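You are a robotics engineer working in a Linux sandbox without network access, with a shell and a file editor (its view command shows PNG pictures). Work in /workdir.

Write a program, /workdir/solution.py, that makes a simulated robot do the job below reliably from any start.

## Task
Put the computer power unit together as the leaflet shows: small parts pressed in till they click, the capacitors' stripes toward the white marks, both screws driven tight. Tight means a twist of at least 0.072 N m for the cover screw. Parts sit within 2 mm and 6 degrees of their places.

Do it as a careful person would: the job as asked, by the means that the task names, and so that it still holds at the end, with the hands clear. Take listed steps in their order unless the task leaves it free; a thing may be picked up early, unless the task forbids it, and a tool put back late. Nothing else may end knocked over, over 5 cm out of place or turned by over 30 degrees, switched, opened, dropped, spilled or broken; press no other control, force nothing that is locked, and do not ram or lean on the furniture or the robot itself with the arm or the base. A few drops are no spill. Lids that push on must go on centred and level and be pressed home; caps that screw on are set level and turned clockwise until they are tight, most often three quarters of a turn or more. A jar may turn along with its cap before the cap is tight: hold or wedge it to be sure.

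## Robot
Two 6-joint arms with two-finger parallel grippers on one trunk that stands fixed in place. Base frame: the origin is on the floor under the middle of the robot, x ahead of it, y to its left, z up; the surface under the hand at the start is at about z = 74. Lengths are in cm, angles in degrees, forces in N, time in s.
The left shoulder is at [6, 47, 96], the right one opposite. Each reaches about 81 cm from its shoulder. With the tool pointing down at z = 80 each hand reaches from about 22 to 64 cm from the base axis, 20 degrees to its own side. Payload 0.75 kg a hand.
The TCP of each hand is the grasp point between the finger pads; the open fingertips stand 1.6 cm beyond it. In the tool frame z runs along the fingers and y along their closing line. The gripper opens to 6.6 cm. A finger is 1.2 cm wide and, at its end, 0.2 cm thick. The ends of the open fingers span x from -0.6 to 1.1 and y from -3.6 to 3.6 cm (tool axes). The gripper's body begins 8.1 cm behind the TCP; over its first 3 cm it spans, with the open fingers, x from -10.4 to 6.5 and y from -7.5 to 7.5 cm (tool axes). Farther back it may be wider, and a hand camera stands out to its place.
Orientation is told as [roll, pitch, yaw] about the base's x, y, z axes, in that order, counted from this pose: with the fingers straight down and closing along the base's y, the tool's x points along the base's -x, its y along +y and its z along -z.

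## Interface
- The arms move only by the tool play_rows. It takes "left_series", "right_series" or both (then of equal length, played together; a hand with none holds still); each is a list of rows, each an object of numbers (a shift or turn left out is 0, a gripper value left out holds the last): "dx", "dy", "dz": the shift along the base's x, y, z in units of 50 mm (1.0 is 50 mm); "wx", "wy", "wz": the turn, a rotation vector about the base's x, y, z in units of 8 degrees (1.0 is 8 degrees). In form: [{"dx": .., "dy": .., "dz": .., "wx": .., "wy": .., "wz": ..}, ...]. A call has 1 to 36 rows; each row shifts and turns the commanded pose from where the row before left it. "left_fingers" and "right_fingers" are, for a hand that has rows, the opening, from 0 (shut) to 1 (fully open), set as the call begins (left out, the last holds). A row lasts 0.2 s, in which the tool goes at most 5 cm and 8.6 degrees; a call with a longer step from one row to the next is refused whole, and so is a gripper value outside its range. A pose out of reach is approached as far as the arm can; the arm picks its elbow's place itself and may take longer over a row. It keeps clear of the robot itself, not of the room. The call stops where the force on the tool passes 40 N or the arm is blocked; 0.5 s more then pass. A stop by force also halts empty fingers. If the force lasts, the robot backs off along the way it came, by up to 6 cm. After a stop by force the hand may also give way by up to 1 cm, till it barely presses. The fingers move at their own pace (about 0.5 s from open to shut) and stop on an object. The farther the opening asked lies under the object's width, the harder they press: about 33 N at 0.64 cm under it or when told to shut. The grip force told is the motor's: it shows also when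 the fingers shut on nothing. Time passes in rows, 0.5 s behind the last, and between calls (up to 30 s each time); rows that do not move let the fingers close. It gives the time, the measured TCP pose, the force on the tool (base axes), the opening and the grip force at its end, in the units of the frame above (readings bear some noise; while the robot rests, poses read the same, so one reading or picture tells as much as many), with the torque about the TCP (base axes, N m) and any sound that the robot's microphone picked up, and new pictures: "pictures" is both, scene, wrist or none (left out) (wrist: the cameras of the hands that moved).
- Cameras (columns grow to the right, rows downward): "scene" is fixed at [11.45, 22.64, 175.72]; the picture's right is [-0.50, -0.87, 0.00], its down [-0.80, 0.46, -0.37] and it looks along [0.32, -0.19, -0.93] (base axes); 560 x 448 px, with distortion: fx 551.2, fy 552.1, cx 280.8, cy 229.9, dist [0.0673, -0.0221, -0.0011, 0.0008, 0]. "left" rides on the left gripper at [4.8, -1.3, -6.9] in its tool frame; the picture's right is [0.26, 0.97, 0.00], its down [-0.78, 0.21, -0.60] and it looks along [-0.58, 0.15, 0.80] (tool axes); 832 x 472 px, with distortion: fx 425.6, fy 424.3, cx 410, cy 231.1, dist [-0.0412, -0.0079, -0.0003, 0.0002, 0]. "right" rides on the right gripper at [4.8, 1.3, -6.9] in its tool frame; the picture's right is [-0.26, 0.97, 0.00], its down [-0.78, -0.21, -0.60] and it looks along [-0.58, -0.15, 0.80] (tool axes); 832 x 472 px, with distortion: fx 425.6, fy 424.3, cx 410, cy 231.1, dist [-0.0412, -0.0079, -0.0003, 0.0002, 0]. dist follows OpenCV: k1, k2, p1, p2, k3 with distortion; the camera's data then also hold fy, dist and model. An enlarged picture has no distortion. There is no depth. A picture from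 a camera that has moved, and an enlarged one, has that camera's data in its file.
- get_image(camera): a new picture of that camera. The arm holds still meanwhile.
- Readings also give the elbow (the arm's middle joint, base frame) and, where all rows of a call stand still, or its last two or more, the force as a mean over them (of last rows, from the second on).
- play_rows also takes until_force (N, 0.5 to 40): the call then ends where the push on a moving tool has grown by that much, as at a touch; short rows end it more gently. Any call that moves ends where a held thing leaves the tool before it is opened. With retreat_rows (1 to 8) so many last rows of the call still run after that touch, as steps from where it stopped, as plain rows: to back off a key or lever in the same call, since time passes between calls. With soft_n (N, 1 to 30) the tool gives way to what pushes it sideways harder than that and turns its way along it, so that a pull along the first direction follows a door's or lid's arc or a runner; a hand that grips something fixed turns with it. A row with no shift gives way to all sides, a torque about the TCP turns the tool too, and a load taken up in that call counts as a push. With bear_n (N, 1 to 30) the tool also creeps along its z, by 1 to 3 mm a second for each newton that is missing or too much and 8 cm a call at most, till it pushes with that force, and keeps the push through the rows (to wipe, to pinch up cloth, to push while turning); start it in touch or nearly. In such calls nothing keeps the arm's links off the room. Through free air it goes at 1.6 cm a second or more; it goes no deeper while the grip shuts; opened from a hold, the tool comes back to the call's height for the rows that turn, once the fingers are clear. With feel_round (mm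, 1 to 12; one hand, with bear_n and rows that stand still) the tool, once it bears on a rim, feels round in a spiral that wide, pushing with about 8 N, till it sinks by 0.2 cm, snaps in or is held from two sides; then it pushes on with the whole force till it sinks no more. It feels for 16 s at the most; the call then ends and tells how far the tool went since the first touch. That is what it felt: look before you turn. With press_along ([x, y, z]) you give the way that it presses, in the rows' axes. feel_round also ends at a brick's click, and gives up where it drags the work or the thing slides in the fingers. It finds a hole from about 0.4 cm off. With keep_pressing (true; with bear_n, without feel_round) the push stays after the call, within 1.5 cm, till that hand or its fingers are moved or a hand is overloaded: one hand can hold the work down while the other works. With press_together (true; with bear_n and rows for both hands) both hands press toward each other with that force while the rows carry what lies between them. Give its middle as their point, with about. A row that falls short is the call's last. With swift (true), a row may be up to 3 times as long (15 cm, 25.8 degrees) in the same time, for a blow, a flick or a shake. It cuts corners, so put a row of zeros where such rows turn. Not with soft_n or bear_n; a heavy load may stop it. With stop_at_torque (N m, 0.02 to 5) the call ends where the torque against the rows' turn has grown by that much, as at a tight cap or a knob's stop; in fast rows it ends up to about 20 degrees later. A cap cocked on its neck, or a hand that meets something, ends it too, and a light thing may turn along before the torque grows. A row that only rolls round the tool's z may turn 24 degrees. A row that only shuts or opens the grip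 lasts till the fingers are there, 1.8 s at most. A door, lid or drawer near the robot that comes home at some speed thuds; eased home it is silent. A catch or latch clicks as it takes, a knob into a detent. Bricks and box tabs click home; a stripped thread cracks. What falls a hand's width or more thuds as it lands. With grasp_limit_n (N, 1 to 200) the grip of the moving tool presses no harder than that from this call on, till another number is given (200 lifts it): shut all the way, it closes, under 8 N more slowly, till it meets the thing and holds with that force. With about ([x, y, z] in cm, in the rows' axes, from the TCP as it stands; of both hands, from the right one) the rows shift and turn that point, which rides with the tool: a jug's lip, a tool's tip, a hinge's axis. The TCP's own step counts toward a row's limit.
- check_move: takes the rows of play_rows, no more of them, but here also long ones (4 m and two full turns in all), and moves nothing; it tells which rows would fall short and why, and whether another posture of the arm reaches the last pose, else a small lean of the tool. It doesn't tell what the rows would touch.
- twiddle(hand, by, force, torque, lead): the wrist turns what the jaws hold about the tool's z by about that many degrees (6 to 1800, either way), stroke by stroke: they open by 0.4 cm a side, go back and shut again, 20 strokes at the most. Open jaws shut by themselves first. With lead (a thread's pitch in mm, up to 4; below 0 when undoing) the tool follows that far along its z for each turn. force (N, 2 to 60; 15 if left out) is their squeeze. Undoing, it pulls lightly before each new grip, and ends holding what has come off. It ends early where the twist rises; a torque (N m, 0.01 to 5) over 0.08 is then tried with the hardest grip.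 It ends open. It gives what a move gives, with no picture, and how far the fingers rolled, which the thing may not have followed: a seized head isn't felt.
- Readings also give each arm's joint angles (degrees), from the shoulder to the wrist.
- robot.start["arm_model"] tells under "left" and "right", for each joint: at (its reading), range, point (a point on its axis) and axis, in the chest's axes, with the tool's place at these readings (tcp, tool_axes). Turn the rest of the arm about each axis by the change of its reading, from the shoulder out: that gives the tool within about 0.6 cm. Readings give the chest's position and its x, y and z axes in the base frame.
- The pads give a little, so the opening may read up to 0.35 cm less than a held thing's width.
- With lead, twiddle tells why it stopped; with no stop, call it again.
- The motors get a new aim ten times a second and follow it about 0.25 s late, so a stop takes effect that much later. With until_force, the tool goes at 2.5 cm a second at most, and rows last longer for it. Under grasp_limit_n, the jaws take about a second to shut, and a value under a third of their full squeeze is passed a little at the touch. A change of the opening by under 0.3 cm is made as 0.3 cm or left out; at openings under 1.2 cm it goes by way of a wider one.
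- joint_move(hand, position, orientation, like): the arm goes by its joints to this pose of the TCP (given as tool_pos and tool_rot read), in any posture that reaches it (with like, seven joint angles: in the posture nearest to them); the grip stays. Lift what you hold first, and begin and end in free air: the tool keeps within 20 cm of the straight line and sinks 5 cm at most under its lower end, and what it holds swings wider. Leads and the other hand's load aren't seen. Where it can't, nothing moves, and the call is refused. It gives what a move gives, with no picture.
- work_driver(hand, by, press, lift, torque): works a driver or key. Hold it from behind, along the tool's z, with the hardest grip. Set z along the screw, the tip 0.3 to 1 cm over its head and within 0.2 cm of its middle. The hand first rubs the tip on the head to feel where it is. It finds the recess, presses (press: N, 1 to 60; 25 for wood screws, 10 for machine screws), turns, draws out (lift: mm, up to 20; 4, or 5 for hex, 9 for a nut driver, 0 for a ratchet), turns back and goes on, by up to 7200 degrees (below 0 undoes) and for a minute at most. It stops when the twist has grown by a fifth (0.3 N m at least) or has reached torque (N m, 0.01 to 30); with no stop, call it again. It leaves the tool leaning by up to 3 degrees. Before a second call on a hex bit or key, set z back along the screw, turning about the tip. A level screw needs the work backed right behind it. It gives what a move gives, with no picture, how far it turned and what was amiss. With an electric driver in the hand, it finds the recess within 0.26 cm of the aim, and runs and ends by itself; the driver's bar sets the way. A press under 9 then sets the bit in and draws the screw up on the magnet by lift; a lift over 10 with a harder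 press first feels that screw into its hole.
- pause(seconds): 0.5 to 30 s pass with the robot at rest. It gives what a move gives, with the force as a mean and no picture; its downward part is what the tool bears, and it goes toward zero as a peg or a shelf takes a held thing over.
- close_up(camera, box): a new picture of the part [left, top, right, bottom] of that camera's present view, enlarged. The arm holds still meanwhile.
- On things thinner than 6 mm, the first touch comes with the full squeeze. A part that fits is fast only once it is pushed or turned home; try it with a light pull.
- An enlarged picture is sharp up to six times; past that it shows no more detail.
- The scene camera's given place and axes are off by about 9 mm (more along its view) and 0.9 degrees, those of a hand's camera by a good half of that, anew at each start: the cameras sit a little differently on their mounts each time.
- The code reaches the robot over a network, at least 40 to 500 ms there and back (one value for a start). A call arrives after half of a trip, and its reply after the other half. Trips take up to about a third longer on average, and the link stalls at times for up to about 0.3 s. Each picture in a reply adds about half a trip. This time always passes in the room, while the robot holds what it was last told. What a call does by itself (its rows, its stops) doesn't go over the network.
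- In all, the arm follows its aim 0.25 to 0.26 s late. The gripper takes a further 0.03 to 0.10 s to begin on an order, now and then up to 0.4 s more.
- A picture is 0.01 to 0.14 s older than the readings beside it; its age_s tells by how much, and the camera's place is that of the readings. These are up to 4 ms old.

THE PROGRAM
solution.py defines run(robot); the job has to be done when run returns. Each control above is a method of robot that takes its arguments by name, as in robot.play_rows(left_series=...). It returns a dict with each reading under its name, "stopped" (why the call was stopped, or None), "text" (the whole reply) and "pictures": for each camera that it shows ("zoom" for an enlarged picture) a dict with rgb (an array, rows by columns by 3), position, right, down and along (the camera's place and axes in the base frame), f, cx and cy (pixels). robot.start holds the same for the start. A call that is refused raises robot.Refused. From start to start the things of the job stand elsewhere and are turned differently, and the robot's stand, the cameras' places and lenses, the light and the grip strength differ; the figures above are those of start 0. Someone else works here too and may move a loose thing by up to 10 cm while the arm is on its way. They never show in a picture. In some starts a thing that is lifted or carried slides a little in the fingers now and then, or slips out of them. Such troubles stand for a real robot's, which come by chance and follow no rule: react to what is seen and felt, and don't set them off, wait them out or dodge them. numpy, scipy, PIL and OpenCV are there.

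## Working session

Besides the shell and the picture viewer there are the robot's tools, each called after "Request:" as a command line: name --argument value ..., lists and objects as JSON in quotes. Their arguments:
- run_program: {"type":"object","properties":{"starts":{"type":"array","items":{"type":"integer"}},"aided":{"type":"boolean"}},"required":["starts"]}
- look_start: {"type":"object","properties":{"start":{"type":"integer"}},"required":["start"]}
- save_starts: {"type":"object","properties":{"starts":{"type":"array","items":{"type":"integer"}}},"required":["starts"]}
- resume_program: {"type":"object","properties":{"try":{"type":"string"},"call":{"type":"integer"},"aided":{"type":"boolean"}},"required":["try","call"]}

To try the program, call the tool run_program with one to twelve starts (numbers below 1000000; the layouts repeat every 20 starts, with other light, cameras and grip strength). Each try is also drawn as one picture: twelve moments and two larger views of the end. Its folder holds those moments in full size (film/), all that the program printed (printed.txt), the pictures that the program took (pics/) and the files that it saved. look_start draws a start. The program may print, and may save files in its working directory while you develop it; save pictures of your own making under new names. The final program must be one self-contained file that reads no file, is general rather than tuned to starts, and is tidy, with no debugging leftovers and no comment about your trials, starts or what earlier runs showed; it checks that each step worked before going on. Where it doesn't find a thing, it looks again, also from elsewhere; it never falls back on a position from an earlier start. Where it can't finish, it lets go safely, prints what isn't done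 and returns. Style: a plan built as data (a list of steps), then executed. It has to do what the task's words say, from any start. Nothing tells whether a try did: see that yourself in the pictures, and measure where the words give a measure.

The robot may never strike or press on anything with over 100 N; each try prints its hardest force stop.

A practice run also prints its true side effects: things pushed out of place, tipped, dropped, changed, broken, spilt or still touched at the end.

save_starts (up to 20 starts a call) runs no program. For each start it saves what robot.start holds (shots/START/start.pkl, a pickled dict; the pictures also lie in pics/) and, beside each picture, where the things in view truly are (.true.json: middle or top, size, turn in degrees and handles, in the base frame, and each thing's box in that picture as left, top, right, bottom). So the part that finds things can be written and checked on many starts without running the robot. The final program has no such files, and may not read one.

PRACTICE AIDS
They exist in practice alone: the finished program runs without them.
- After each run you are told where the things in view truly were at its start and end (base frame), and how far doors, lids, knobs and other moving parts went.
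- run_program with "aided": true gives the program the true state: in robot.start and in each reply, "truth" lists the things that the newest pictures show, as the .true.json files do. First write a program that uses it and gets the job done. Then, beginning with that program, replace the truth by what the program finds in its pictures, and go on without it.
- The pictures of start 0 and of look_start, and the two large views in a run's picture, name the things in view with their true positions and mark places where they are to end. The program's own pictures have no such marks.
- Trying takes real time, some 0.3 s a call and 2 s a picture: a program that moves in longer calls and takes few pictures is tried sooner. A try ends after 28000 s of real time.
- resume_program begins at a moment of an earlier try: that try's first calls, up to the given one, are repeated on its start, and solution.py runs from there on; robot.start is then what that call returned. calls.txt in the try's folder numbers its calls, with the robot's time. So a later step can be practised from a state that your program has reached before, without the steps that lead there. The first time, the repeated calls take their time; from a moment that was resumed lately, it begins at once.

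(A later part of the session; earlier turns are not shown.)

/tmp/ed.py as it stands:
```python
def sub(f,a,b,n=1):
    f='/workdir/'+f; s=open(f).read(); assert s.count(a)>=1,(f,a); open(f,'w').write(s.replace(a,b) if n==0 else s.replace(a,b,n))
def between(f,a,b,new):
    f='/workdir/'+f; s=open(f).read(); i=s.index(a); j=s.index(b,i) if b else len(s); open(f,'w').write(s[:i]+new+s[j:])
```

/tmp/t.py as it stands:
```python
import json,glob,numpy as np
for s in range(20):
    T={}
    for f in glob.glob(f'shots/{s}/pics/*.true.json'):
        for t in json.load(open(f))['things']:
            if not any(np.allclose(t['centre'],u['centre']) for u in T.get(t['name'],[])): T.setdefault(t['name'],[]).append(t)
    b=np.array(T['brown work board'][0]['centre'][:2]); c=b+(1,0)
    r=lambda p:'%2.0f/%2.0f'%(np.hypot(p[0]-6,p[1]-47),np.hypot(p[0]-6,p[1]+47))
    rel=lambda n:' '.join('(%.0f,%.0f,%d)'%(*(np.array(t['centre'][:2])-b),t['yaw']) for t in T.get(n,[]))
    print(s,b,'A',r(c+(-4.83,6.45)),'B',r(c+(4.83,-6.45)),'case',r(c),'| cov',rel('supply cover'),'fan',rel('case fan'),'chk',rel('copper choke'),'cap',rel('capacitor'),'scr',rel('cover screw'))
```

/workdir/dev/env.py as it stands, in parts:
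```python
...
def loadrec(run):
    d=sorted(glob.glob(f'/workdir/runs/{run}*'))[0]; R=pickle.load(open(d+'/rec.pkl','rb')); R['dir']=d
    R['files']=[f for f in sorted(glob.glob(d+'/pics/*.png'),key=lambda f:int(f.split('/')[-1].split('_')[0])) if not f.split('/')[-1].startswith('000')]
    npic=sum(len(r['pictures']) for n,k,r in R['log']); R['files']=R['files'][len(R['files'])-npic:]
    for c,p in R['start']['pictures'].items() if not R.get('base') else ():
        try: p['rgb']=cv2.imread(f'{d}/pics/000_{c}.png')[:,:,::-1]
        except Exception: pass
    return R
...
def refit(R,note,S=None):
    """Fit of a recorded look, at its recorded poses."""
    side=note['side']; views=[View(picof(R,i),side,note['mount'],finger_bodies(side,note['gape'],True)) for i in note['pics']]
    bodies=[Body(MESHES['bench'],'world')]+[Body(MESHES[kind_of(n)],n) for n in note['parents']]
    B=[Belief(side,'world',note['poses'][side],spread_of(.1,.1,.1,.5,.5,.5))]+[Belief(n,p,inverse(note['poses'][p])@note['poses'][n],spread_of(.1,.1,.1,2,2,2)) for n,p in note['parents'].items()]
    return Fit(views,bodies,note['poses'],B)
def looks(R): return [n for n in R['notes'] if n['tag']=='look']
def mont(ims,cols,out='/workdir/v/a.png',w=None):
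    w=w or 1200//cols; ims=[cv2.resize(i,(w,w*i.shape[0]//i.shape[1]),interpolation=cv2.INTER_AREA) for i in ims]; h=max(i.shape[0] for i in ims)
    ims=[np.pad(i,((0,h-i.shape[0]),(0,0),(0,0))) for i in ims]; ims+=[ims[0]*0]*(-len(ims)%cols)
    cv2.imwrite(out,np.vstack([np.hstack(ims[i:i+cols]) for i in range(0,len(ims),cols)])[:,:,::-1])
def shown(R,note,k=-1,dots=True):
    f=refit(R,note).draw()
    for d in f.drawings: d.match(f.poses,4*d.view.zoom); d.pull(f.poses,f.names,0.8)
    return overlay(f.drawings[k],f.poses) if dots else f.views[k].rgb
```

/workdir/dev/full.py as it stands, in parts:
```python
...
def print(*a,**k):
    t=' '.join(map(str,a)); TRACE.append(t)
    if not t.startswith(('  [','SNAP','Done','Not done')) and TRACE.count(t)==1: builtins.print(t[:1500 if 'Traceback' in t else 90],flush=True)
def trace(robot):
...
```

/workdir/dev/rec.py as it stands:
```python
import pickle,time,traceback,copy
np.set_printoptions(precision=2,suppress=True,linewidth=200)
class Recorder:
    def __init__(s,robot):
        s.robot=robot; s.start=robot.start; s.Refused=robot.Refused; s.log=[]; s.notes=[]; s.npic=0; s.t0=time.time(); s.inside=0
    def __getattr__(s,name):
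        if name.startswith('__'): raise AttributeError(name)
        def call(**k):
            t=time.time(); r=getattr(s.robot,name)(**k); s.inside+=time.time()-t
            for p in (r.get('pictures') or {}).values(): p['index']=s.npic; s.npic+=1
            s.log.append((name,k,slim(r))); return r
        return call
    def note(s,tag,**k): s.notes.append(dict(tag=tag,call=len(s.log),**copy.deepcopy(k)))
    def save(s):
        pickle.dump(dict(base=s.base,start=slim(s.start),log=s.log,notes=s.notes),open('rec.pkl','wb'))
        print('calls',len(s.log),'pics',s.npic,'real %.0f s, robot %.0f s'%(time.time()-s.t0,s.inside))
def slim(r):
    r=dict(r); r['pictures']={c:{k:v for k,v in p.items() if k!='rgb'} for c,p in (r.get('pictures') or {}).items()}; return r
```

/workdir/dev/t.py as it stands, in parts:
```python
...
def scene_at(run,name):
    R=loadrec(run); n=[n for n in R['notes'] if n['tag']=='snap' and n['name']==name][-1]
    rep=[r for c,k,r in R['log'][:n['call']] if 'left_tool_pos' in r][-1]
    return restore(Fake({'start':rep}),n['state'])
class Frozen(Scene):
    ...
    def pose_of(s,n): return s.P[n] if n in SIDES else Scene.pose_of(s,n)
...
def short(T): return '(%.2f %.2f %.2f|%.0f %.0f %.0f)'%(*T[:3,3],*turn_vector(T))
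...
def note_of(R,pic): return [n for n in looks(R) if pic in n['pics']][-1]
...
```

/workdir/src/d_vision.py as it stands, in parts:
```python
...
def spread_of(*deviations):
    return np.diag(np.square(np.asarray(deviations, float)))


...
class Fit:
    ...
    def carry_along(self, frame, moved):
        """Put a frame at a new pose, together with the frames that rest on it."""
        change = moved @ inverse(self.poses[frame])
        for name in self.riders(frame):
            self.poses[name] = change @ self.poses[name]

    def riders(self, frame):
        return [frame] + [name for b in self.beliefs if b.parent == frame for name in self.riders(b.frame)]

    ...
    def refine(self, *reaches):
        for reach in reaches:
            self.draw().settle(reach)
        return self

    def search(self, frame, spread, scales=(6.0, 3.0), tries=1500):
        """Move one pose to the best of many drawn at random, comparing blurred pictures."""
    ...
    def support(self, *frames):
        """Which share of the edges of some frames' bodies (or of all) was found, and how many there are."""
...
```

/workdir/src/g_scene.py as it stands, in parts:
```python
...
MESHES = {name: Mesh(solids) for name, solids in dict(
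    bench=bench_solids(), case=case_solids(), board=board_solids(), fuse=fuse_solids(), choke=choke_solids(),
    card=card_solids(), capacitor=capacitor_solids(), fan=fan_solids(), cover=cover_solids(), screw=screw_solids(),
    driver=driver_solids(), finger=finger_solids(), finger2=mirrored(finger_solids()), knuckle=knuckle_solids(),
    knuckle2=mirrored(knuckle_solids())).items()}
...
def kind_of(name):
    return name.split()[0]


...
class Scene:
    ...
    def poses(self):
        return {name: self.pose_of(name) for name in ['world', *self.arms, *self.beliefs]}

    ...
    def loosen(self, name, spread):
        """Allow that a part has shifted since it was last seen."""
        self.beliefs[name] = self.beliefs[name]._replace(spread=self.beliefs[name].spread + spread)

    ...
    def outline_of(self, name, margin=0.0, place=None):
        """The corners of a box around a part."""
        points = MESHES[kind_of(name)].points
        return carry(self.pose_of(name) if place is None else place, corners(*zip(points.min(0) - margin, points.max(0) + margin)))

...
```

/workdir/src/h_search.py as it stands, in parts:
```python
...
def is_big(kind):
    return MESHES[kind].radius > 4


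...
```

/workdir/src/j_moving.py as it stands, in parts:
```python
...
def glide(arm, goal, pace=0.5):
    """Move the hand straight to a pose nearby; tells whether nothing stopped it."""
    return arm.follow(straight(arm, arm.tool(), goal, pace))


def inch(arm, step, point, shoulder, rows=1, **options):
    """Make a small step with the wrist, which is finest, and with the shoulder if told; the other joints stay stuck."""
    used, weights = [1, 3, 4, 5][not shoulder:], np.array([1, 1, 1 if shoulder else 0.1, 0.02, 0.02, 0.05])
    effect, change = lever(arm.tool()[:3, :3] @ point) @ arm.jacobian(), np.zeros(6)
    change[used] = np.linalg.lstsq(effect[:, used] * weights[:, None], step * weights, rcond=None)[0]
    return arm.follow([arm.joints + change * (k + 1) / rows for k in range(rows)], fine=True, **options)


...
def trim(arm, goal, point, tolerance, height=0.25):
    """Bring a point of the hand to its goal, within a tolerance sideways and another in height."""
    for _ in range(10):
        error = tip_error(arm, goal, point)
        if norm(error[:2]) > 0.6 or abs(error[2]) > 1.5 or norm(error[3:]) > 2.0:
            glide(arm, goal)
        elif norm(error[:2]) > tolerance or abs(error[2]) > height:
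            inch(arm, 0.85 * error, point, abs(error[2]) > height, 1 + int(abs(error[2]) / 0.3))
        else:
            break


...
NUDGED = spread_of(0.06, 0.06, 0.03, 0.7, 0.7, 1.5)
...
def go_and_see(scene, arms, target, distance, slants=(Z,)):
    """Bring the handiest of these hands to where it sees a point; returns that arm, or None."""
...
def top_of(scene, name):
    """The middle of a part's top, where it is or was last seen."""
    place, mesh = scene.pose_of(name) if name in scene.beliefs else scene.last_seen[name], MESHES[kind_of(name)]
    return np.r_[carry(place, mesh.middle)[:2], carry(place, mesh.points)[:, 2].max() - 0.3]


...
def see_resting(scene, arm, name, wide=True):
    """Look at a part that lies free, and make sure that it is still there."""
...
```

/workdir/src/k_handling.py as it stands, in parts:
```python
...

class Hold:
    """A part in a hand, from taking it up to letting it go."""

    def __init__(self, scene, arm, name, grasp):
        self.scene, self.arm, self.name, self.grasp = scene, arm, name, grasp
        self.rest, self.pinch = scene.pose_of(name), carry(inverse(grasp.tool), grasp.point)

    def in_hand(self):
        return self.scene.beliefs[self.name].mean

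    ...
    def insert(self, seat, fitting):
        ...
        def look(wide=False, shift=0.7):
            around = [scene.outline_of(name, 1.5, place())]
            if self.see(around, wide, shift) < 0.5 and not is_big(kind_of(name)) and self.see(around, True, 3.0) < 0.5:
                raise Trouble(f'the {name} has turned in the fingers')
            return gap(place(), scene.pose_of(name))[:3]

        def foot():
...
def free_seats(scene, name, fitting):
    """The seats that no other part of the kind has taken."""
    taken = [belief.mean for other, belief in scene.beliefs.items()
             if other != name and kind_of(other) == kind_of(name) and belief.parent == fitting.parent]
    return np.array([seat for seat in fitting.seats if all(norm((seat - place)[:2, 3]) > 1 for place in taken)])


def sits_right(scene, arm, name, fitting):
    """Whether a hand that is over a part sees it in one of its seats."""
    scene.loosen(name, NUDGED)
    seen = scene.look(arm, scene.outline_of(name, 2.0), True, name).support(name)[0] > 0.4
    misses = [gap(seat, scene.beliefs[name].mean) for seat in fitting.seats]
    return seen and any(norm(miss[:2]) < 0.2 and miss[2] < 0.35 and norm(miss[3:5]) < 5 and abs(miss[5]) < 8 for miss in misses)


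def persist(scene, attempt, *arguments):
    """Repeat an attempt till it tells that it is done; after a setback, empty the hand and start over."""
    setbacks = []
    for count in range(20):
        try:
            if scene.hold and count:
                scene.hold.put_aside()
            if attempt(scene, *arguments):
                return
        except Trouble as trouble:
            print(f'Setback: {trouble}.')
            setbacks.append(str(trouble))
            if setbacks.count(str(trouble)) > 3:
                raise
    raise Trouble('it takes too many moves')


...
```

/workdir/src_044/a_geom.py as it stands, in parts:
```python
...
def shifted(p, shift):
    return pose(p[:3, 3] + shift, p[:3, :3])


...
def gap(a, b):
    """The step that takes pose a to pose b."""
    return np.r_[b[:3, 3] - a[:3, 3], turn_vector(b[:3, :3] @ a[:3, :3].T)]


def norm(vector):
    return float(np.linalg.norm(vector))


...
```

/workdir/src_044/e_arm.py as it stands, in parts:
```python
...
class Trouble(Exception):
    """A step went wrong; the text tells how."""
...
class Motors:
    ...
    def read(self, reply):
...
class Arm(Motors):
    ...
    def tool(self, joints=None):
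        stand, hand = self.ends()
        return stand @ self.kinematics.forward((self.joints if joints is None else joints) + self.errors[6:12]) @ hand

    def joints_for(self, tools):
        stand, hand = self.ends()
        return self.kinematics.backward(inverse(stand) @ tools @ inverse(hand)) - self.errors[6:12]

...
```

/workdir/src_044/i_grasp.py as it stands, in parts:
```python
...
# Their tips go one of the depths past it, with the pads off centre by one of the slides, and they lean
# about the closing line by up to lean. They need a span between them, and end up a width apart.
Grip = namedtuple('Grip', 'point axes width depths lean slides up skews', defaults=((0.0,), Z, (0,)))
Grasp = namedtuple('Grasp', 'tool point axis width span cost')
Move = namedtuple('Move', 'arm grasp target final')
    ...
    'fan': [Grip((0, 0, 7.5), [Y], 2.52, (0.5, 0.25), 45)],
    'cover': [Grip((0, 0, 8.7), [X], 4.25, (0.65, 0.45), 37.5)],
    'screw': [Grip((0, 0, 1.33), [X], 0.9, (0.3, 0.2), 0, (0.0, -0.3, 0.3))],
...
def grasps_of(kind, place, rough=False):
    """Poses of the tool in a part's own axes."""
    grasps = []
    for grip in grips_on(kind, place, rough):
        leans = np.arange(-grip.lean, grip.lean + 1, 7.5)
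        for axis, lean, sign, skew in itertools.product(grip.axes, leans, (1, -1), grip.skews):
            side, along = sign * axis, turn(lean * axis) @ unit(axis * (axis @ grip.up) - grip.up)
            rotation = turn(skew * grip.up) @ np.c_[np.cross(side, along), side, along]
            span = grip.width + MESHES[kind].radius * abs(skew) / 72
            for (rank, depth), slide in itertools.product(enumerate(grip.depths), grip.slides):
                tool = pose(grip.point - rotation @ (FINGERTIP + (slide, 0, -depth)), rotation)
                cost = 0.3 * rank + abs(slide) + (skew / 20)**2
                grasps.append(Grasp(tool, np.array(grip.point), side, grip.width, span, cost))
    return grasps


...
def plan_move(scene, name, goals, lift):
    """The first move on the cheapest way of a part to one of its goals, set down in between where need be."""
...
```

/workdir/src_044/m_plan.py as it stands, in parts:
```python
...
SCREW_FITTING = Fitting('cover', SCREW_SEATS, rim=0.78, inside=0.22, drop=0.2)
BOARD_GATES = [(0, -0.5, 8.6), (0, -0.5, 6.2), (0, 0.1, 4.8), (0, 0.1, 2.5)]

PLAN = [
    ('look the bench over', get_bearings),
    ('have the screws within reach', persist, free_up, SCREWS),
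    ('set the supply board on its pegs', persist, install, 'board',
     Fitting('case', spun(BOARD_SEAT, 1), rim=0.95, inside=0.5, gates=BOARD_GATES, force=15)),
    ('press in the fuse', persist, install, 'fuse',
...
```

```bash
cd /workdir && for d in runs/043_* runs/044_*; do python3 - "$d" <<'EOF'
import sys,re,collections
L=open(sys.argv[1]+'/trace.txt').read().split('\n'); c=collections.Counter()
for i,l in enumerate(L):
    if 'PLAY' in l and 'False' in l:
        nxt=next((m for m in L[i+1:] if 'PLAY' not in m),'')
        k=re.sub(r'\[.*?\] ','',nxt,1).split(); why=l.split('False:')[1][:38]
        c[(k[0] if k else '',re.sub(r'[\d.]+','',why))]+=1
print(sys.argv[1][5:],dict(c))
EOF
done 2>&1 | cut -c1-330
```

```text
<stdin>:6: DeprecationWarning: 'count' is passed as positional argument
043_start32 {('turned', ' stopped in row  (right hand): the h'): 2}
043_start33 {}
<stdin>:6: DeprecationWarning: 'count' is passed as positional argument
043_start34 {('Setback:', ' stopped in row  (left hand): the he'): 1, ('turned', ' stopped in row  (right hand): the h'): 1, ('turned', ' stopped in row  (left hand): the he'): 1}
<stdin>:6: DeprecationWarning: 'count' is passed as positional argument
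043_start35 {('trim', ' stops so far: , the hardest at  N '): 1}
043_start36 {}
043_start37 {}
043_start38 {}
<stdin>:6: DeprecationWarning: 'count' is passed as positional argument
043_start39 {('Setback:', ' stopped in row  (left hand): the hel'): 1, ('turned', ' stopped in row  (left hand): the he'): 2, ('Setback:', ' right hand out of reach, approached a'): 1}
<stdin>:6: DeprecationWarning: 'count' is passed as positional argument
043_start40 {('Setback:', ' stopped in row  (right hand): the he'): 1, ('turned', ' stopped in row  (left hand): the he'): 1}
<stdin>:6: DeprecationWarning: 'count' is passed as positional argument
043_start41 {('turned', ' stopped in row  (left hand): the he'): 2}
043_start42 {}
<stdin>:6: DeprecationWarning: 'count' is passed as positional argument
043_start43 {('turned', ' stopped in row  (left hand): the he'): 1}
<stdin>:6: DeprecationWarning: 'count' is passed as positional argument
044_start44 {('turned', ' stopped in row  (left hand): the he'): 1, ('turned', ' stopped in row  (right hand): the h'): 1}
<stdin>:6: DeprecationWarning: 'count' is passed as positional argument
044_start45 {('Setback:', ' stopped in row  (left hand): the he'): 1}
044_start46 {}
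<stdin>:6: DeprecationWarning: 'count' is passed as positional argument
044_start47 {('turned', ' stopped in row  (right hand): the h'): 1, ('turned', ' stopped in row  (left hand): the he'): 1}
<stdin>:6: DeprecationWarning: 'count' is passed as positional argument
044_start48 {('pressed', ' stops so far: , the hardest at  N '): 2, ('turned', ' right hand out of reach, approached a'): 1, ('lower', ' stops so far: , the hardest at  N '): 1, ('trim', ' stops so far: , the hardest at  N '): 1, ('turned', ' stops so far: , the hardest at  N '): 1}
044_start49 {}
<stdin>:6: DeprecationWarning: 'count' is passed as positional argument
044_start50 {('trim', ' stops so far: , the hardest at  N '): 9, ('trim', ' stops so far: , the hardest at  N'): 38, ('touch', ' stops so far: , the hardest at  N'): 2, ('look', ' stops so far: , the hardest at  N'): 1}
044_start51 {}
<stdin>:6: DeprecationWarning: 'count' is passed as positional argument
044_start52 {('pressed', ' stops so far: , the hardest at  N '): 1, ('turned', ' stops so far: , the hardest at  N '): 1}
<stdin>:6: DeprecationWarning: 'count' is passed as positional argument
044_start53 {('Setback:', ' stopped in row  (left hand): the hel'): 1}
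<stdin>:6: DeprecationWarning: 'count' is passed as positional argument
044_start54 {('turned', ' stopped in row  (right hand): the h'): 1}
<stdin>:6: DeprecationWarning: 'count' is passed as positional argument
044_start55 {('pressed', ' stops so far: , the hardest at  N '): 1}
```

```bash
cd /workdir && grep -h "PLAN cover\|sits_right" runs/04[34]_*/trace.txt | grep -A1 "PLAN cover" | grep -v "^--" | cut -c14-100 | head -0; for d in runs/043_* runs/044_*; do echo "$(basename $d) $(grep 'PLAN cover' $d/trace.txt | sed 's/.*PLAN cover//; s/ to .*//' | tr '\n' ';') | $(grep 'look.* cover .* ray' $d/trace.txt | sed 's/.*reg/reg/; s/(.*)//; s/ pic.*//' | tail -1) n=$(grep -c 'look.* cover .* ray' $d/trace.txt)"; done | cut -c1-200
```

```text
043_start32  right lean 30>30 w4.2 final True; | reg 0.89/89 cover 0.82/921  ray [-0.09  0.01 -1.  ] n=5
043_start33  right lean 7>8 w4.2 final True; | reg 0.81/238 cover 0.79/927  ray [-0.09 -0.18 -0.98] n=5
043_start34  right lean 15>15 w4.2 final True; | reg 0.88/123 cover 0.82/860  ray [-0.1  -0.09 -0.99] n=5
043_start35  |  n=0
043_start36  right lean 15>15 w4.2 final True; | reg 0.87/120 cover 0.77/866  ray [-0.08 -0.12 -0.99] n=5
043_start37  right lean 23>23 w4.2 final True; | reg 0.88/106 cover 0.82/959  ray [-0.07 -0.05 -1.  ] n=5
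043_start38  |  n=0
043_start39  right lean 15>15 w4.2 final True; | reg 0.88/133 cover 0.83/892  ray [-0.05 -0.12 -0.99] n=5
043_start40  right lean 30>30 w4.2 final True; | reg 0.87/73 cover 0.80/874  ray [-0.07  0.02 -1.  ] n=7
043_start41  right lean 22>22 w4.2 final True; | reg 0.88/111 cover 0.79/948  ray [-0.06 -0.09 -0.99] n=5
043_start42  right lean 8>7 w4.2 final True; | reg 0.87/138 cover 0.76/952  ray [-0.06 -0.19 -0.98] n=5
043_start43  right lean 15>15 w4.2 final True; | reg 0.87/135 cover 0.75/926  ray [-0.06 -0.13 -0.99] n=5
044_start44  right lean 30>30 w4.2 final True; | reg 0.89/91 cover 0.80/926  ray [-0.07  0.02 -1.  ] n=5
044_start45  |  n=0
044_start46  right lean 7>7 w4.2 final True; | reg 0.78/265 cover 0.78/905  ray [-0.1  -0.19 -0.98] n=5
044_start47  right lean 8>7 w4.2 final True; | reg 0.88/278 cover 0.70/940  ray [-0.09 -0.21 -0.97] n=5
044_start48  right lean 30>30 w4.2 final True; | reg 0.79/151 cover 0.57/888  ray [ 0.12  0.51 -0.85] n=13
044_start49  right lean 23>22 w4.2 final True; | reg 0.89/76 cover 0.83/896  ray [-0.05 -0.03 -1.  ] n=7
044_start50  |  n=0
044_start51  right lean 30>30 w4.2 final True; | reg 0.89/84 cover 0.85/922  ray [-0.03 -0.03 -1.  ] n=7
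044_start52  right lean 30>30 w4.2 final True; | reg 0.89/97 cover 0.80/883  ray [-0.09  0.01 -1.  ] n=5
044_start53  |  n=0
044_start54  right lean 15>15 w4.2 final True; | reg 0.85/361 cover 0.60/977  ray [ 0.05  0.43 -0.9 ] n=7
044_start55  right lean 22>23 w4.2 final True; | reg 0.90/106 cover 0.83/923  ray [-0.1  -0.07 -0.99] n=5
```

```bash
cd /workdir && export OMP_NUM_THREADS=1 OPENBLAS_NUM_THREADS=1 && cat > /tmp/e4.py <<'EOF'
exec(open('/workdir/dev/ed.py').read())
f='src/i_grasp.py'
sub(f,"""# about the closing line by up to lean. They need a span between them, and end up a width apart.
Grip = namedtuple('Grip', 'point axes width depths lean slides up skews', defaults=((0.0,), Z, (0,)))""",
"""# about the closing line by up to lean. They need a span between them, and end up a width apart.
# A bulky part blocks the camera's view unless the hand leans so that the camera looks down past it.
Grip = namedtuple('Grip', 'point axes width depths lean slides up skews bulky', defaults=((0.0,), Z, (0,), False))""")
sub(f,"(0.65, 0.45), 37.5)],","(0.65, 0.45), 37.5, bulky=True)],")
sub(f,"cost = 0.3 * rank + abs(slide) + (skew / 20)**2","cost = 0.3 * rank + abs(slide) + (skew / 20)**2 + 16 * grip.bulky * max(-rotation[2, 0], 0)")
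sub('src/m_plan.py',"(0, 0.1, 4.8), (0, 0.1, 2.5)]","(0, 0.45, 4.8), (0, 0.3, 2.5)]")
EOF
python3 /tmp/e4.py; cat > /tmp/c1.py <<'EOF'
exec(open('/workdir/dev/t.py').read())
for run in sorted(glob.glob('runs/04[34]_*')):
    run=run[5:]
    try: S=scene_at(run,'s9')
    except Exception: continue
    for a in S.arms.values(): a.may_reach=lambda j:True; a.set_opening=lambda *x:None
    F=PLAN[10][4]; goals=S.pose_of('case')@free_seats(S,'cover',F)
    m=plan_move(S,'cover',goals,9.8); print(run[4:],m and (m.arm.side,bool(m.final),'%.0f'%math.degrees(math.asin(m.grasp.tool[2,0])),np.round(m.arm.joints_for(S.pose_of('cover')@m.grasp.tool)),np.round(m.arm.joints_for(m.target@m.grasp.tool))))
EOF
python3 /tmp/c1.py | sed 's/array//g'
```

```text
start32 ('right', True, '30', ([21., 38., 81., 34., 56., 92.]), ([ 41.,  51.,  53.,  25.,  58., 121.]))
start33 ('right', True, '7', ([ 41.,  32.,  85.,  -6.,  67., -42.]), ([ 54.,  46.,  58.,   5.,  69., 148.]))
start34 ('right', True, '15', ([ 41.,  28.,  93.,  -5.,  72., -24.]), ([ 59.,  45.,  62.,  10.,  61., 147.]))
start36 ('right', True, '15', ([ 36.,  36.,  80.,  -2.,  79., -21.]), ([ 54.,  51.,  49.,  13.,  68., 145.]))
start37 ('right', True, '22', ([ 23.,  38.,  78.,  25.,  56., 100.]), ([ 43.,  54.,  46.,  18.,  64., 127.]))
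start39 ('right', True, '15', ([ 38.,  34.,  83., -16.,  66., -73.]), ([ 48.,  49.,  53.,  11.,  65., 132.]))
start40 ('right', True, '30', ([ 26.,  26., 102.,  39.,  35., 107.]), ([ 47.,  51.,  53.,  27.,  56., 125.]))
start41 ('right', True, '22', ([ 52.,  37.,  79., -18.,  80., -39.]), ([ 61.,  51.,  51.,  11.,  58., 149.]))
start42 ('right', True, '7', ([ 40.,  32.,  85.,  -5.,  68., -44.]), ([ 53.,  46.,  58.,   6.,  70., 146.]))
start43 ('right', True, '15', ([ 30.,  32.,  85., -11.,  72., -47.]), ([ 48.,  50.,  51.,  12.,  68., 136.]))
start44 ('right', True, '30', ([ 30.,  28.,  98.,  35.,  39., 107.]), ([ 48.,  52.,  52.,  24.,  56., 128.]))
start46 ('right', True, '7', ([ 35.,  27.,  93.,   5.,  57., 117.]), ([ 54.,  48.,  54.,   2.,  74., 140.]))
start47 ('right', True, '7', ([ 33.,  26.,  96.,   7.,  54., 120.]), ([ 54.,  46.,  58.,   3.,  69., 143.]))
start48 ('right', True, '22', ([18., 53., 48.,  8., 97., 27.]), ([ 43.,  55.,  45.,  17.,  64., 129.]))
start49 ('right', True, '22', ([ 31.,  51.,  53., -17.,  86., -52.]), ([ 42.,  53.,  48.,  21.,  62., 131.]))
start51 ('right', True, '30', ([ 36.,  30.,  94.,  40.,  41., 106.]), ([ 54.,  52.,  52.,  24.,  51., 140.]))
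start52 ('right', True, '30', ([21., 38., 80., 34., 56., 92.]), ([ 41.,  52.,  53.,  26.,  58., 121.]))
start54 ('right', True, '15', ([ 41.,  28.,  94.,  -5.,  71., -24.]), ([ 59.,  45.,  62.,  10.,  61., 147.]))
start55 ('right', True, '22', ([ 46.,  47.,  61., -19.,  93., -32.]), ([ 47.,  48.,  59.,  13.,  60., 132.]))
```

```bash
cd /workdir && python3 - <<'EOF'
import glob,re
for part in ('board','cover','fan'):
    print(part)
    for d in sorted(glob.glob('runs/04[34]_*')):
        L=open(d+'/trace.txt').read().split('\n'); out=[]
        for i,l in enumerate(L):
            if 'sits_right' in l and ' %s '%part in L[i-1]:
                held=[m for m in L[:i] if ' %s '%part in m and 'ray' in m][-1]
                g=lambda m:re.search(part+r' ([\d.]+)/\d+ (\(.*?\))',m).groups()
                out.append('%s %s -> %s %s %s'%(*g(held),*g(L[i-1]),l.split()[3][0]))
        if out and (part!='fan' or d[-1] in '13579'): print(' ',d[-2:],' ; '.join(out))
EOF
```

```text
board
  32 0.75 (0.12 0.56 1.11|-0 -0 -0) -> 0.77 (0.06 0.55 1.10|0 -0 -0) T
  33 0.75 (0.08 0.56 1.09|0 0 -0) -> 0.80 (0.05 0.58 1.08|0 -0 -0) T
  34 0.72 (0.07 0.52 1.11|-0 -0 -0) -> 0.75 (0.06 0.54 1.10|0 -1 -0) T
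  35 0.75 (0.12 0.53 1.09|0 -0 -0) -> 0.79 (0.07 0.53 1.11|0 -0 -0) T
  36 0.70 (0.11 0.50 1.05|-0 -0 -0) -> 0.74 (0.07 0.56 1.07|0 -0 -0) T
  37 0.77 (0.05 0.61 1.07|-0 0 -1) -> 0.76 (0.04 0.62 1.10|-0 -0 -1) T
  38 0.75 (0.09 0.58 1.12|-0 0 -0) -> 0.78 (0.06 0.54 1.10|0 -1 -0) T
  39 0.72 (0.09 0.55 1.04|-1 -0 0) -> 0.78 (0.04 0.56 1.07|-1 -0 -0) T
  40 0.73 (0.12 0.51 1.16|0 0 -0) -> 0.76 (0.08 0.53 1.10|0 -0 -0) T
  41 0.72 (0.10 0.39 1.15|0 -0 -0) -> 0.76 (0.03 0.52 1.08|0 0 -0) T
  42 0.72 (0.13 0.54 1.09|-0 -0 -0) -> 0.75 (0.09 0.56 1.08|0 -0 -0) T
  43 0.74 (0.07 0.56 1.14|-1 -0 -0) -> 0.79 (0.03 0.60 1.09|-1 0 -0) T
  44 0.71 (0.05 0.57 1.05|0 0 0) -> 0.78 (0.03 0.58 1.05|0 0 0) T
  46 0.69 (0.06 0.53 1.04|0 -0 -1) -> 0.74 (0.06 0.54 1.10|-0 -0 -0) T
  47 0.78 (0.06 0.57 1.04|0 -0 0) -> 0.76 (0.06 0.58 1.07|0 -0 0) T
  48 0.77 (0.03 0.63 1.08|0 -0 -1) -> 0.77 (0.02 0.63 1.11|0 -1 -1) T
  49 0.76 (0.11 0.54 1.09|0 -0 -0) -> 0.76 (0.08 0.55 1.09|0 -0 -0) T
  50 0.74 (0.08 0.36 1.14|1 0 0) -> 0.74 (0.11 0.39 1.12|1 0 -0) F
  51 0.75 (-0.05 0.59 1.08|-0 -0 0) -> 0.78 (-0.06 0.59 1.08|-0 -0 0) T
  52 0.73 (0.09 0.53 1.07|-0 -0 -0) -> 0.75 (0.05 0.57 1.12|0 -0 0) T
  54 0.76 (-0.01 0.56 1.05|-0 0 0) -> 0.78 (-0.04 0.57 1.07|-0 -0 0) T
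  55 0.76 (0.11 0.55 1.03|0 0 -0) -> 0.79 (0.06 0.55 1.09|0 0 -0) T
cover
  32 0.82 (0.05 0.08 0.83|-1 1 -180) -> 0.84 (-0.01 0.09 0.81|1 -1 180) T
  33 0.79 (0.01 0.19 0.82|0 0 0) -> 0.83 (-0.00 0.17 0.84|0 0 -0) T
  34 0.82 (0.00 0.13 0.80|0 -0 0) -> 0.80 (-0.08 0.14 0.84|0 0 0) T
  36 0.77 (0.01 0.09 0.84|0 0 0) -> 0.82 (-0.00 0.11 0.85|0 0 -0) T
  37 0.82 (-0.09 0.04 0.86|0 0 0) -> 0.84 (-0.11 0.02 0.83|0 0 -0) T
  39 0.83 (0.10 0.01 0.98|0 -1 -180) -> 0.85 (0.07 0.15 0.85|0 1 -180) T
  40 0.80 (0.00 0.15 0.79|0 1 -180) -> 0.82 (-0.01 0.17 0.78|0 -1 180) T
  41 0.79 (0.04 0.09 0.79|-0 1 -180) -> 0.80 (0.01 0.11 0.80|-1 1 -180) T
  42 0.76 (-0.00 0.15 0.84|0 0 0) -> 0.82 (-0.00 0.14 0.85|0 0 -0) T
  43 0.75 (0.02 0.09 0.82|-0 0 -180) -> 0.80 (0.01 0.07 0.83|0 -1 180) T
  44 0.80 (0.07 0.14 0.76|1 -0 0) -> 0.85 (0.06 0.16 0.75|1 -1 0) T
  46 0.78 (-0.03 0.10 0.83|-1 0 -180) -> 0.83 (-0.04 0.15 0.85|-1 0 -180) T
  47 0.70 (0.06 0.17 0.85|0 0 0) -> 0.77 (0.05 0.18 0.86|0 0 -0) T
  48 0.57 (-0.06 -0.10 1.06|-3 0 1) -> 0.40 (0.13 -0.03 0.91|1 -1 -1) T
  49 0.83 (0.07 0.19 0.82|0 -0 0) -> 0.85 (0.02 0.16 0.83|0 -0 -0) T
  51 0.85 (-0.09 0.01 0.80|0 0 0) -> 0.84 (-0.10 0.06 0.80|0 0 -0) T
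  52 0.80 (0.04 0.02 0.84|0 -0 0) -> 0.83 (-0.01 0.09 0.84|0 0 -0) T
  54 0.60 (-0.00 -0.14 0.73|0 0 0) -> 0.65 (0.03 -0.13 0.79|0 0 0) T
  55 0.83 (0.02 0.06 0.84|-0 0 -180) -> 0.85 (0.02 0.11 0.83|-1 1 -180) T
fan
  33 0.61 (-2.15 -6.04 1.82|-0 1 0) -> 0.91 (-2.23 -5.98 0.13|0 -1 0) T
  37 0.87 (-2.16 -5.99 1.66|0 -0 -0) -> 0.71 (-2.22 -5.99 0.23|-0 1 -0) T
  39 0.79 (-2.17 -6.06 1.64|-0 0 1) -> 0.85 (-2.18 -5.98 0.23|-0 0 0) T
  41 0.57 (-2.03 -5.95 1.77|0 -2 1) -> 0.91 (-2.15 -6.05 0.22|-0 -0 0) T
  43 0.88 (-2.23 -6.06 1.34|-0 -0 -0) -> 0.85 (-2.22 -5.97 0.14|-0 0 0) T
  47 0.78 (-2.28 -5.99 1.57|-0 1 1) -> 0.90 (-2.25 -5.97 0.12|-0 0 1) T
  49 0.90 (-2.22 -5.96 1.55|-0 0 -0) -> 0.82 (-2.17 -6.01 0.31|0 0 -0) T
  51 0.56 (-2.36 -5.98 1.55|0 0 0) -> 0.72 (-2.18 -6.03 0.28|-0 0 -0) T
  55 0.75 (-2.15 -6.17 1.73|-0 1 0) -> 0.69 (-2.30 -6.01 0.29|-0 -0 -0) T
```

```bash
cd /workdir && export OMP_NUM_THREADS=1 OPENBLAS_NUM_THREADS=1 && cat > /tmp/e5.py <<'EOF'
exec(open('/workdir/dev/ed.py').read())
f='src/k_handling.py'
sub(f,"""            return gap(place(), scene.pose_of(name))[:3]
""","""            return miss_of(name, place(), scene.pose_of(name))
""")
sub(f,"""class Hold:
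""","""def miss_of(name, seat, place):
    \"\"\"How far a part is from a seat; a big one counts as high as its tilt lifts its edge.\"\"\"
    miss, kind = gap(seat, place), kind_of(name)
    return miss[:3] + is_big(kind) * 0.7 * MESHES[kind].radius * math.radians(norm(miss[3:5])) * Z


class Hold:
""")
between(f,"def sits_right(","def persist(",'''def sits_right(scene, arm, name, fitting):
    """Whether a hand that is over a part sees it in one of its seats."""
    scene.loosen(name, NUDGED)
    if scene.look(arm, scene.outline_of(name, 2.0), True, name).support(name)[0] < 0.52:
        see_resting(scene, go_and_see(scene, scene.arms.values(), top_of(scene, name), 22) or arm, name)
    place = scene.beliefs[name].mean
    seat = min(fitting.seats, key=lambda seat: norm(gap(seat, place) * (9, 9, 9, 1, 1, 1)))
    miss = miss_of(name, seat, place)
    return norm(miss[:2]) < 0.15 + 0.04 * MESHES[kind_of(name)].radius and miss[2] < 0.45 and norm(gap(seat, place)[3:]) < 10


''')
f='src/j_moving.py'
sub(f,"""            glide(arm, goal)
        elif norm(error[:2]) > tolerance or abs(error[2]) > height:
            inch(arm, 0.85 * error, point, abs(error[2]) > height, 1 + int(abs(error[2]) / 0.3))
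        else:
            break
""","""            free = glide(arm, goal)
        elif norm(error[:2]) > tolerance or abs(error[2]) > height:
            free = inch(arm, 0.85 * error, point, abs(error[2]) > height, 1 + int(abs(error[2]) / 0.3))
        else:
            break
        if not free:
            glide(arm, shifted(arm.tool(), 1.0 * Z))
            raise Trouble(f'the {arm.side} hand was stopped short of its goal')
""")
sub('src/k_handling.py',"""            setbacks.append(str(trouble))
""","""            scene.loosen('case', spread_of(0.1, 0.1, 0, 0, 0, 0.7))
            setbacks.append(str(trouble))
""")
EOF
python3 /tmp/e5.py; grep -h -B1 "sits_right" runs/04[34]_*/trace.txt | grep "screw" | sed 's/.*screw . //; s/ pic.*//' | sort | head -12; grep -n "pic 36[0-9]\|seated\|STROKE" runs/044_start52/trace.txt | head -24
```

```text
0.37/35 (4.77 -6.22 7.64|-1 0 45)
0.49/37 (-4.82 6.58 7.70|-0 1 135)
0.64/45 (-4.79 6.37 7.73|-0 -0 150)
0.67/51 (-4.90 6.36 7.73|-0 -0 135)
0.68/52 (-4.78 6.33 7.76|-0 -1 135)
0.69/45 (-4.83 6.42 7.66|1 -0 -105)
0.71/30 (4.84 -6.43 7.82|1 -0 -165)
0.72/37 (4.81 -6.42 7.65|0 0 120)
0.72/40 (-4.77 6.37 7.76|-0 -0 150)
0.74/51 (4.88 -6.50 7.81|0 1 -135)
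0.74/62 (4.76 -6.53 7.80|1 1 -180)
0.75/37 (4.78 -6.38 7.67|-1 -1 120)
723:  [1587 t3342] look lwz reg 0.67/1746 driver 0.85/202 (4.60 -6.32 10.37|-0 1 125) ray [ 0.2  -0.81 -0.55] pic 360
724:  [1591 t3349] look lwz reg 0.63/1584 driver 0.84/177 (4.71 -6.15 10.33|-0 1 126) ray [ 0.69 -0.39 -0.61] pic 362
726:  [1600 t3363] look lz reg 0.67/875 driver 0.89/89 (4.70 -6.70 8.96|-0 3 126) ray [ 0.67 -0.4  -0.63] pic 363
728:  [1602 t3365] look lz reg 0.70/886 driver 0.89/88 (4.72 -6.70 8.91|0 3 126) ray [ 0.67 -0.4  -0.63] pic 364
730:  [1605 t3370] look lz reg 0.71/872 driver 0.89/88 (5.10 -6.51 8.80|-0 2 125) ray [ 0.68 -0.39 -0.63] pic 365
731:  [1608 t3373] look lz reg 0.71/869 driver 0.88/84 (5.03 -6.44 9.81|-0 0 125) ray [ 0.69 -0.39 -0.61] pic 366
733:  [1620 t3392] look lz reg 0.72/868 driver 0.88/85 (4.98 -6.50 10.02|0 -1 125) ray [ 0.69 -0.4  -0.61] pic 367
735:  [1632 t3410] look lz reg 0.73/886 driver 0.88/92 (4.67 -6.64 9.05|1 0 125) ray [ 0.67 -0.39 -0.63] pic 368
737:  [1635 t3414] look lz reg 0.73/877 driver 0.87/90 (4.80 -6.77 8.40|1 1 125) ray [ 0.66 -0.39 -0.64] pic 369
746:  [1651 t3435] seated [ 0.15 -0.   -0.58]
750:  [1678 t3475] STROKE (False, np.int64(110))
777:  [1757 t3594] seated [ 0.02 -0.21 -0.65]
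781:  [1784 t3634] STROKE (False, np.int64(110))
801:  [1843 t3723] seated [ 0.06 -0.19 -0.6 ]
804:  [1869 t3761] STROKE (False, np.int64(110))
817:  [1907 t3823] seated [ 0.05  0.05 -0.5 ]
820:  [1921 t3847] STROKE (False, np.int64(50))
850:  [2018 t4031] seated [-0.   -0.04 -0.52]
853:  [2046 t4072] STROKE (False, np.int64(120))
873:  [2104 t4163] seated [ 0.1  -0.08 -0.56]
876:  [2118 t4187] STROKE (np.False_, np.int64(50))
```

```bash
cd /workdir && export OMP_NUM_THREADS=1 OPENBLAS_NUM_THREADS=1 && cat > /tmp/a1.py <<'EOF'
exec(open('/workdir/dev/t.py').read())
R=loadrec('044_start52')
for pic in (360,362,363):
    n=note_of(R,pic); side=n['side']; B,P=n['before'],n['poses']
    print(pic,'arm',gap(B[side],P[side]),'cover',gap(B['cover'],P['cover'])[:3],'screw',{k:tuple(np.round(v,2)) for k,v in n['support'].items() if k in('screw 1','screw 2','cover','case','world','driver')})
n=note_of(R,362)
for dy in (0,0.59,-0.59):
    f=refit(R,n); f.beliefs[0]=f.beliefs[0]._replace(mean=shifted(n['poses']['left'],dy*Y)); f.poses['left']=f.beliefs[0].mean
    f.beliefs[1:]=[b._replace(spread=spread_of(.03,.03,.03,.2,.2,.2)) if b.frame!='driver' else b._replace(spread=spread_of(.5,.5,.5,2,2,2)) for b in f.beliefs[1:]]
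    f.carry_along('driver',shifted(f.poses['driver'],dy*Y))
    f.refine(10,6,4); print(dy,gap(n['poses']['left'],f.poses['left']),'reg %.2f'%f.support('world',*f.riders('case'))[0],{k:'%.2f/%d'%f.support(k) for k in('screw 1','screw 2','cover','case','world','driver')})
mont([shown(R,n,0),shown(R,n,1)],2)
EOF
rm -f v/a.png; python3 /tmp/a1.py | sed 's/np.float64//g'
```

```text
360 arm [-0.02  0.04  0.01 -0.14  0.06 -0.07] cover [0.01 0.06 0.01] screw {'world': ((0.87), (678.7)), 'case': ((0.54), (0.7)), 'driver': ((0.85), (202.3)), 'cover': ((0.53), (1037.8)), 'screw 1': ((0.71), (21.35)), 'screw 2': ((0.62), (8.4))}
362 arm [-0.    0.06 -0.02 -0.03 -0.08 -0.09] cover [-0.03 -0.15  0.06] screw {'world': ((0.78), (319.4)), 'case': ((0.14), (17.85)), 'driver': ((0.84), (177.9)), 'cover': ((0.6), (1217.85)), 'screw 1': ((0.24), (25.2)), 'screw 2': ((0.39), (4.2))}
363 arm [ 0.03  0.   -0.    0.01 -0.01  0.01] cover [-0.01 -0.03  0.01] screw {'world': ((0.91), (76.6)), 'case': ((0.0), (0.0)), 'driver': ((0.89), (89.8)), 'cover': ((0.65), (774.55)), 'screw 1': ((0.57), (24.5)), 'screw 2': ((0.0), (0.0))}
0 [ 0.   -0.   -0.04 -0.   -0.06 -0.05] reg 0.64 {'screw 1': '0.27/23', 'screw 2': '0.37/4', 'cover': '0.62/1209', 'case': '0.13/22', 'world': '0.79/321', 'driver': '0.82/238'}
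0.59 [ 0.1   0.64 -0.26 -0.6  -0.19 -0.68] reg 0.53 {'screw 1': '0.35/23', 'screw 2': '0.01/4', 'cover': '0.53/1232', 'case': '0.03/44', 'world': '0.61/350', 'driver': '0.82/238'}
-0.59 [-0.12 -0.6   0.21  0.57  0.06  0.49] reg 0.80 {'screw 1': '0.78/23', 'screw 2': '0.64/4', 'cover': '0.81/1168', 'case': '0.00/0', 'world': '0.77/330', 'driver': '0.82/241'}
```

View /workdir/v/a.png

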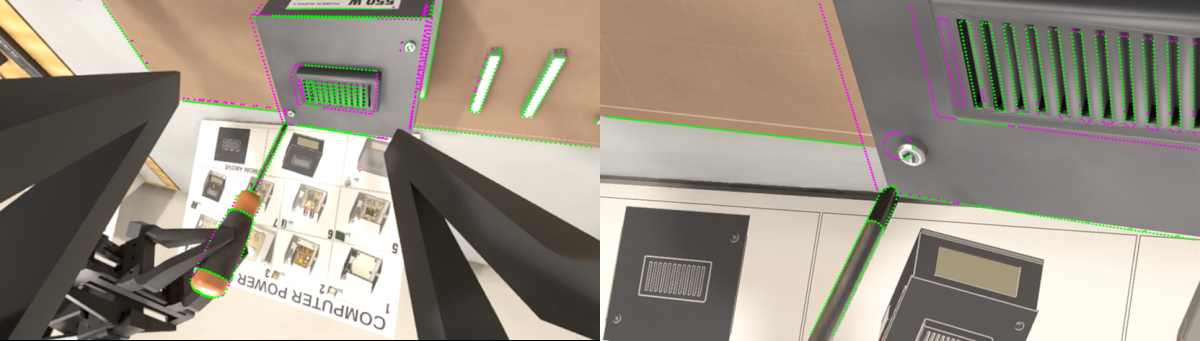

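```bash
cd /workdir && export OMP_NUM_THREADS=1 OPENBLAS_NUM_THREADS=1 && cat > /tmp/a2.py <<'EOF'
exec(open('/workdir/dev/t.py').read())
R=loadrec('044_start52')
for n in looks(R):
    if n['parents'].get('cover')=='case' and 335<n['pics'][-1]<364 or n['parents'].get('cover')=='case' and n['pics'][-1]%14==0 and n['pics'][-1]<364:
        s=n['support']; P=n['poses']
        print(n['pics'],n['side'][0],'arm',gap(n['before'][n['side']],P[n['side']])[:3],'case',short(P['case']),'cover',short(P['cover']),' '.join('%s %.2f/%d'%(k,*s[k]) for k in('world','cover','screw 1') if k in s))
EOF
python3 /tmp/a2.py; grep -n "stops so far" runs/044_start52/trace.txt | head -3; grep -n "Done" runs/044_start52/trace.txt | tail -3
```

```text
[280] r arm [ 0.01 -0.02 -0.02] case (1.07 -0.02 0.02|0 0 0) cover (1.09 -0.02 0.78|0 -0 0) world 0.87/121 cover 0.83/336 screw 1 0.76/52
[294] r arm [-0.  0. -0.] case (1.07 -0.05 0.05|-0 -0 -0) cover (1.06 -0.04 0.79|0 -0 -0) world 0.88/201 cover 0.88/267 screw 1 0.80/38
[308] r arm [0.01 0.01 0.  ] case (1.08 -0.06 0.10|0 -0 -0) cover (1.05 -0.05 0.84|0 -0 -0) world 0.88/200 cover 0.87/230 screw 1 0.81/32
[322] r arm [-0.   -0.01 -0.01] case (1.09 -0.05 0.10|0 -0 -0) cover (1.07 -0.05 0.84|0 -0 -0) world 0.88/186 cover 0.00/0 screw 1 0.00/0
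[335, 336] l arm [-0.   -0.01 -0.03] case (1.10 -0.12 0.06|-0 0 -0) cover (1.06 -0.19 0.76|-1 -0 -0) world 0.82/223 cover 0.78/335 screw 1 0.00/0
[337] l arm [-0.    0.01 -0.03] case (1.09 -0.12 0.06|-0 0 -0) cover (1.05 -0.20 0.76|-0 -0 -0) world 0.86/16 cover 0.89/31 screw 1 0.00/0
[338] l arm [ 0.   -0.02 -0.03] case (1.09 -0.12 0.06|-0 0 -0) cover (1.05 -0.19 0.77|-0 -0 -0) world 0.87/7 cover 0.89/30 screw 1 0.00/0
[339] l arm [ 0.02 -0.05 -0.02] case (1.09 -0.11 0.07|-0 -0 -0) cover (1.05 -0.18 0.77|-0 -0 -0) world 0.00/0 cover 0.89/30 screw 1 0.00/0
[340] l arm [ 0.02 -0.04 -0.01] case (1.09 -0.10 0.07|-0 -0 -0) cover (1.04 -0.16 0.78|-0 -0 -0) world 0.87/5 cover 0.89/33 screw 1 0.00/0
[341] l arm [ 0.01 -0.03 -0.01] case (1.09 -0.10 0.07|-0 -0 -0) cover (1.04 -0.16 0.79|-0 -0 -0) world 0.87/5 cover 0.89/27 screw 1 0.00/0
[342] l arm [-0.01 -0.   -0.02] case (1.09 -0.10 0.07|-0 -0 -0) cover (1.04 -0.16 0.79|-0 -0 -0) world 0.87/22 cover 0.89/34 screw 1 0.00/0
[343] l arm [-0.02 -0.01 -0.03] case (1.09 -0.10 0.08|-0 -0 -0) cover (1.03 -0.16 0.79|-0 -0 -0) world 0.85/14 cover 0.89/27 screw 1 0.00/0
[344] l arm [ 0.01 -0.02 -0.02] case (1.08 -0.10 0.08|0 -0 -0) cover (1.03 -0.15 0.80|-0 -0 -0) world 0.88/11 cover 0.89/28 screw 1 0.00/0
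[345] l arm [ 0.01 -0.02 -0.01] case (1.08 -0.10 0.08|0 -0 -0) cover (1.03 -0.15 0.80|-0 -0 -0) world 0.83/11 cover 0.89/26 screw 1 0.00/0
[346] l arm [ 0.   -0.02 -0.01] case (1.08 -0.10 0.08|0 -0 -0) cover (1.03 -0.15 0.80|-0 -0 -0) world 0.88/17 cover 0.89/35 screw 1 0.00/0
[347] l arm [-0.01 -0.01 -0.02] case (1.08 -0.09 0.08|0 -0 -0) cover (1.03 -0.15 0.80|-0 -0 -0) world 0.87/27 cover 0.89/39 screw 1 0.00/0
[348] l arm [-0.02 -0.02 -0.02] case (1.08 -0.09 0.08|0 -0 -0) cover (1.03 -0.14 0.81|-0 -0 -0) world 0.87/22 cover 0.89/40 screw 1 0.00/0
[349] l arm [-0.02 -0.02 -0.02] case (1.08 -0.09 0.09|0 -0 -0) cover (1.03 -0.14 0.82|-0 -0 -0) world 0.87/21 cover 0.89/40 screw 1 0.00/0
[350] l arm [-0.    0.   -0.02] case (1.08 -0.09 0.09|0 -0 -0) cover (1.03 -0.14 0.82|0 -0 -0) world 0.86/4 cover 0.89/27 screw 1 0.00/0
[351] l arm [-0.   -0.02 -0.01] case (1.08 -0.09 0.10|0 -0 -0) cover (1.03 -0.14 0.83|0 -0 -0) world 0.00/0 cover 0.89/28 screw 1 0.00/0
[352] l arm [-0.   -0.03 -0.02] case (1.08 -0.09 0.10|0 -0 -0) cover (1.02 -0.13 0.84|0 -0 -1) world 0.88/7 cover 0.89/28 screw 1 0.00/0
[353, 354] r arm [-0.03 -0.01 -0.02] case (1.08 -0.08 0.11|0 -0 -0) cover (1.01 -0.11 0.83|0 -0 -0) world 0.81/467 cover 0.88/67 screw 1 0.00/0
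[355, 356] r arm [ 0.04 -0.03 -0.  ] case (1.08 -0.08 0.11|0 -0 -0) cover (1.01 -0.11 0.83|0 -0 -0) world 0.00/0 cover 0.00/0 screw 1 0.00/0
[357] r arm [ 0.01 -0.    0.01] case (1.08 -0.08 0.11|0 -0 -0) cover (1.01 -0.11 0.83|0 -0 -0) world 0.00/0 cover 0.00/0 screw 1 0.00/0
[358] r arm [0. 0. 0.] case (1.08 -0.08 0.11|0 -0 -0) cover (1.01 -0.11 0.83|0 -0 -0) world 0.00/0 cover 0.00/0 screw 1 0.00/0
[359, 360] l arm [-0.02  0.04  0.01] case (1.08 -0.05 0.12|1 -0 -0) cover (1.02 -0.06 0.84|1 -0 -0) world 0.87/678 cover 0.53/1037 screw 1 0.71/21
[361, 362] l arm [-0.    0.06 -0.02] case (1.07 -0.12 0.15|1 -0 -0) cover (0.99 -0.21 0.90|2 -0 -0) world 0.78/319 cover 0.60/1217 screw 1 0.24/25
[363] l arm [ 0.03  0.   -0.  ] case (1.06 -0.14 0.15|1 -0 -0) cover (0.97 -0.24 0.91|1 -1 -0) world 0.91/76 cover 0.65/774 screw 1 0.57/24
147:  [360 t742] PLAY right False: stops so far: 1, the hardest at 40 N | stopped in row 9 (right hand): the force on the tool passed its limit at 40 N (the readings are from after the stop); the commanded pose is now the measured one
167:  [402 t817] PLAY left True: heard: snap | stops so far: 1, the hardest at 40 N
224:  [514 t1029] PLAY left True: heard: snap | stops so far: 1, the hardest at 40 N
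591:Done: run the first screw down.
636:Done: set the second screw in its hole.
709:Done: run the second screw down.
```

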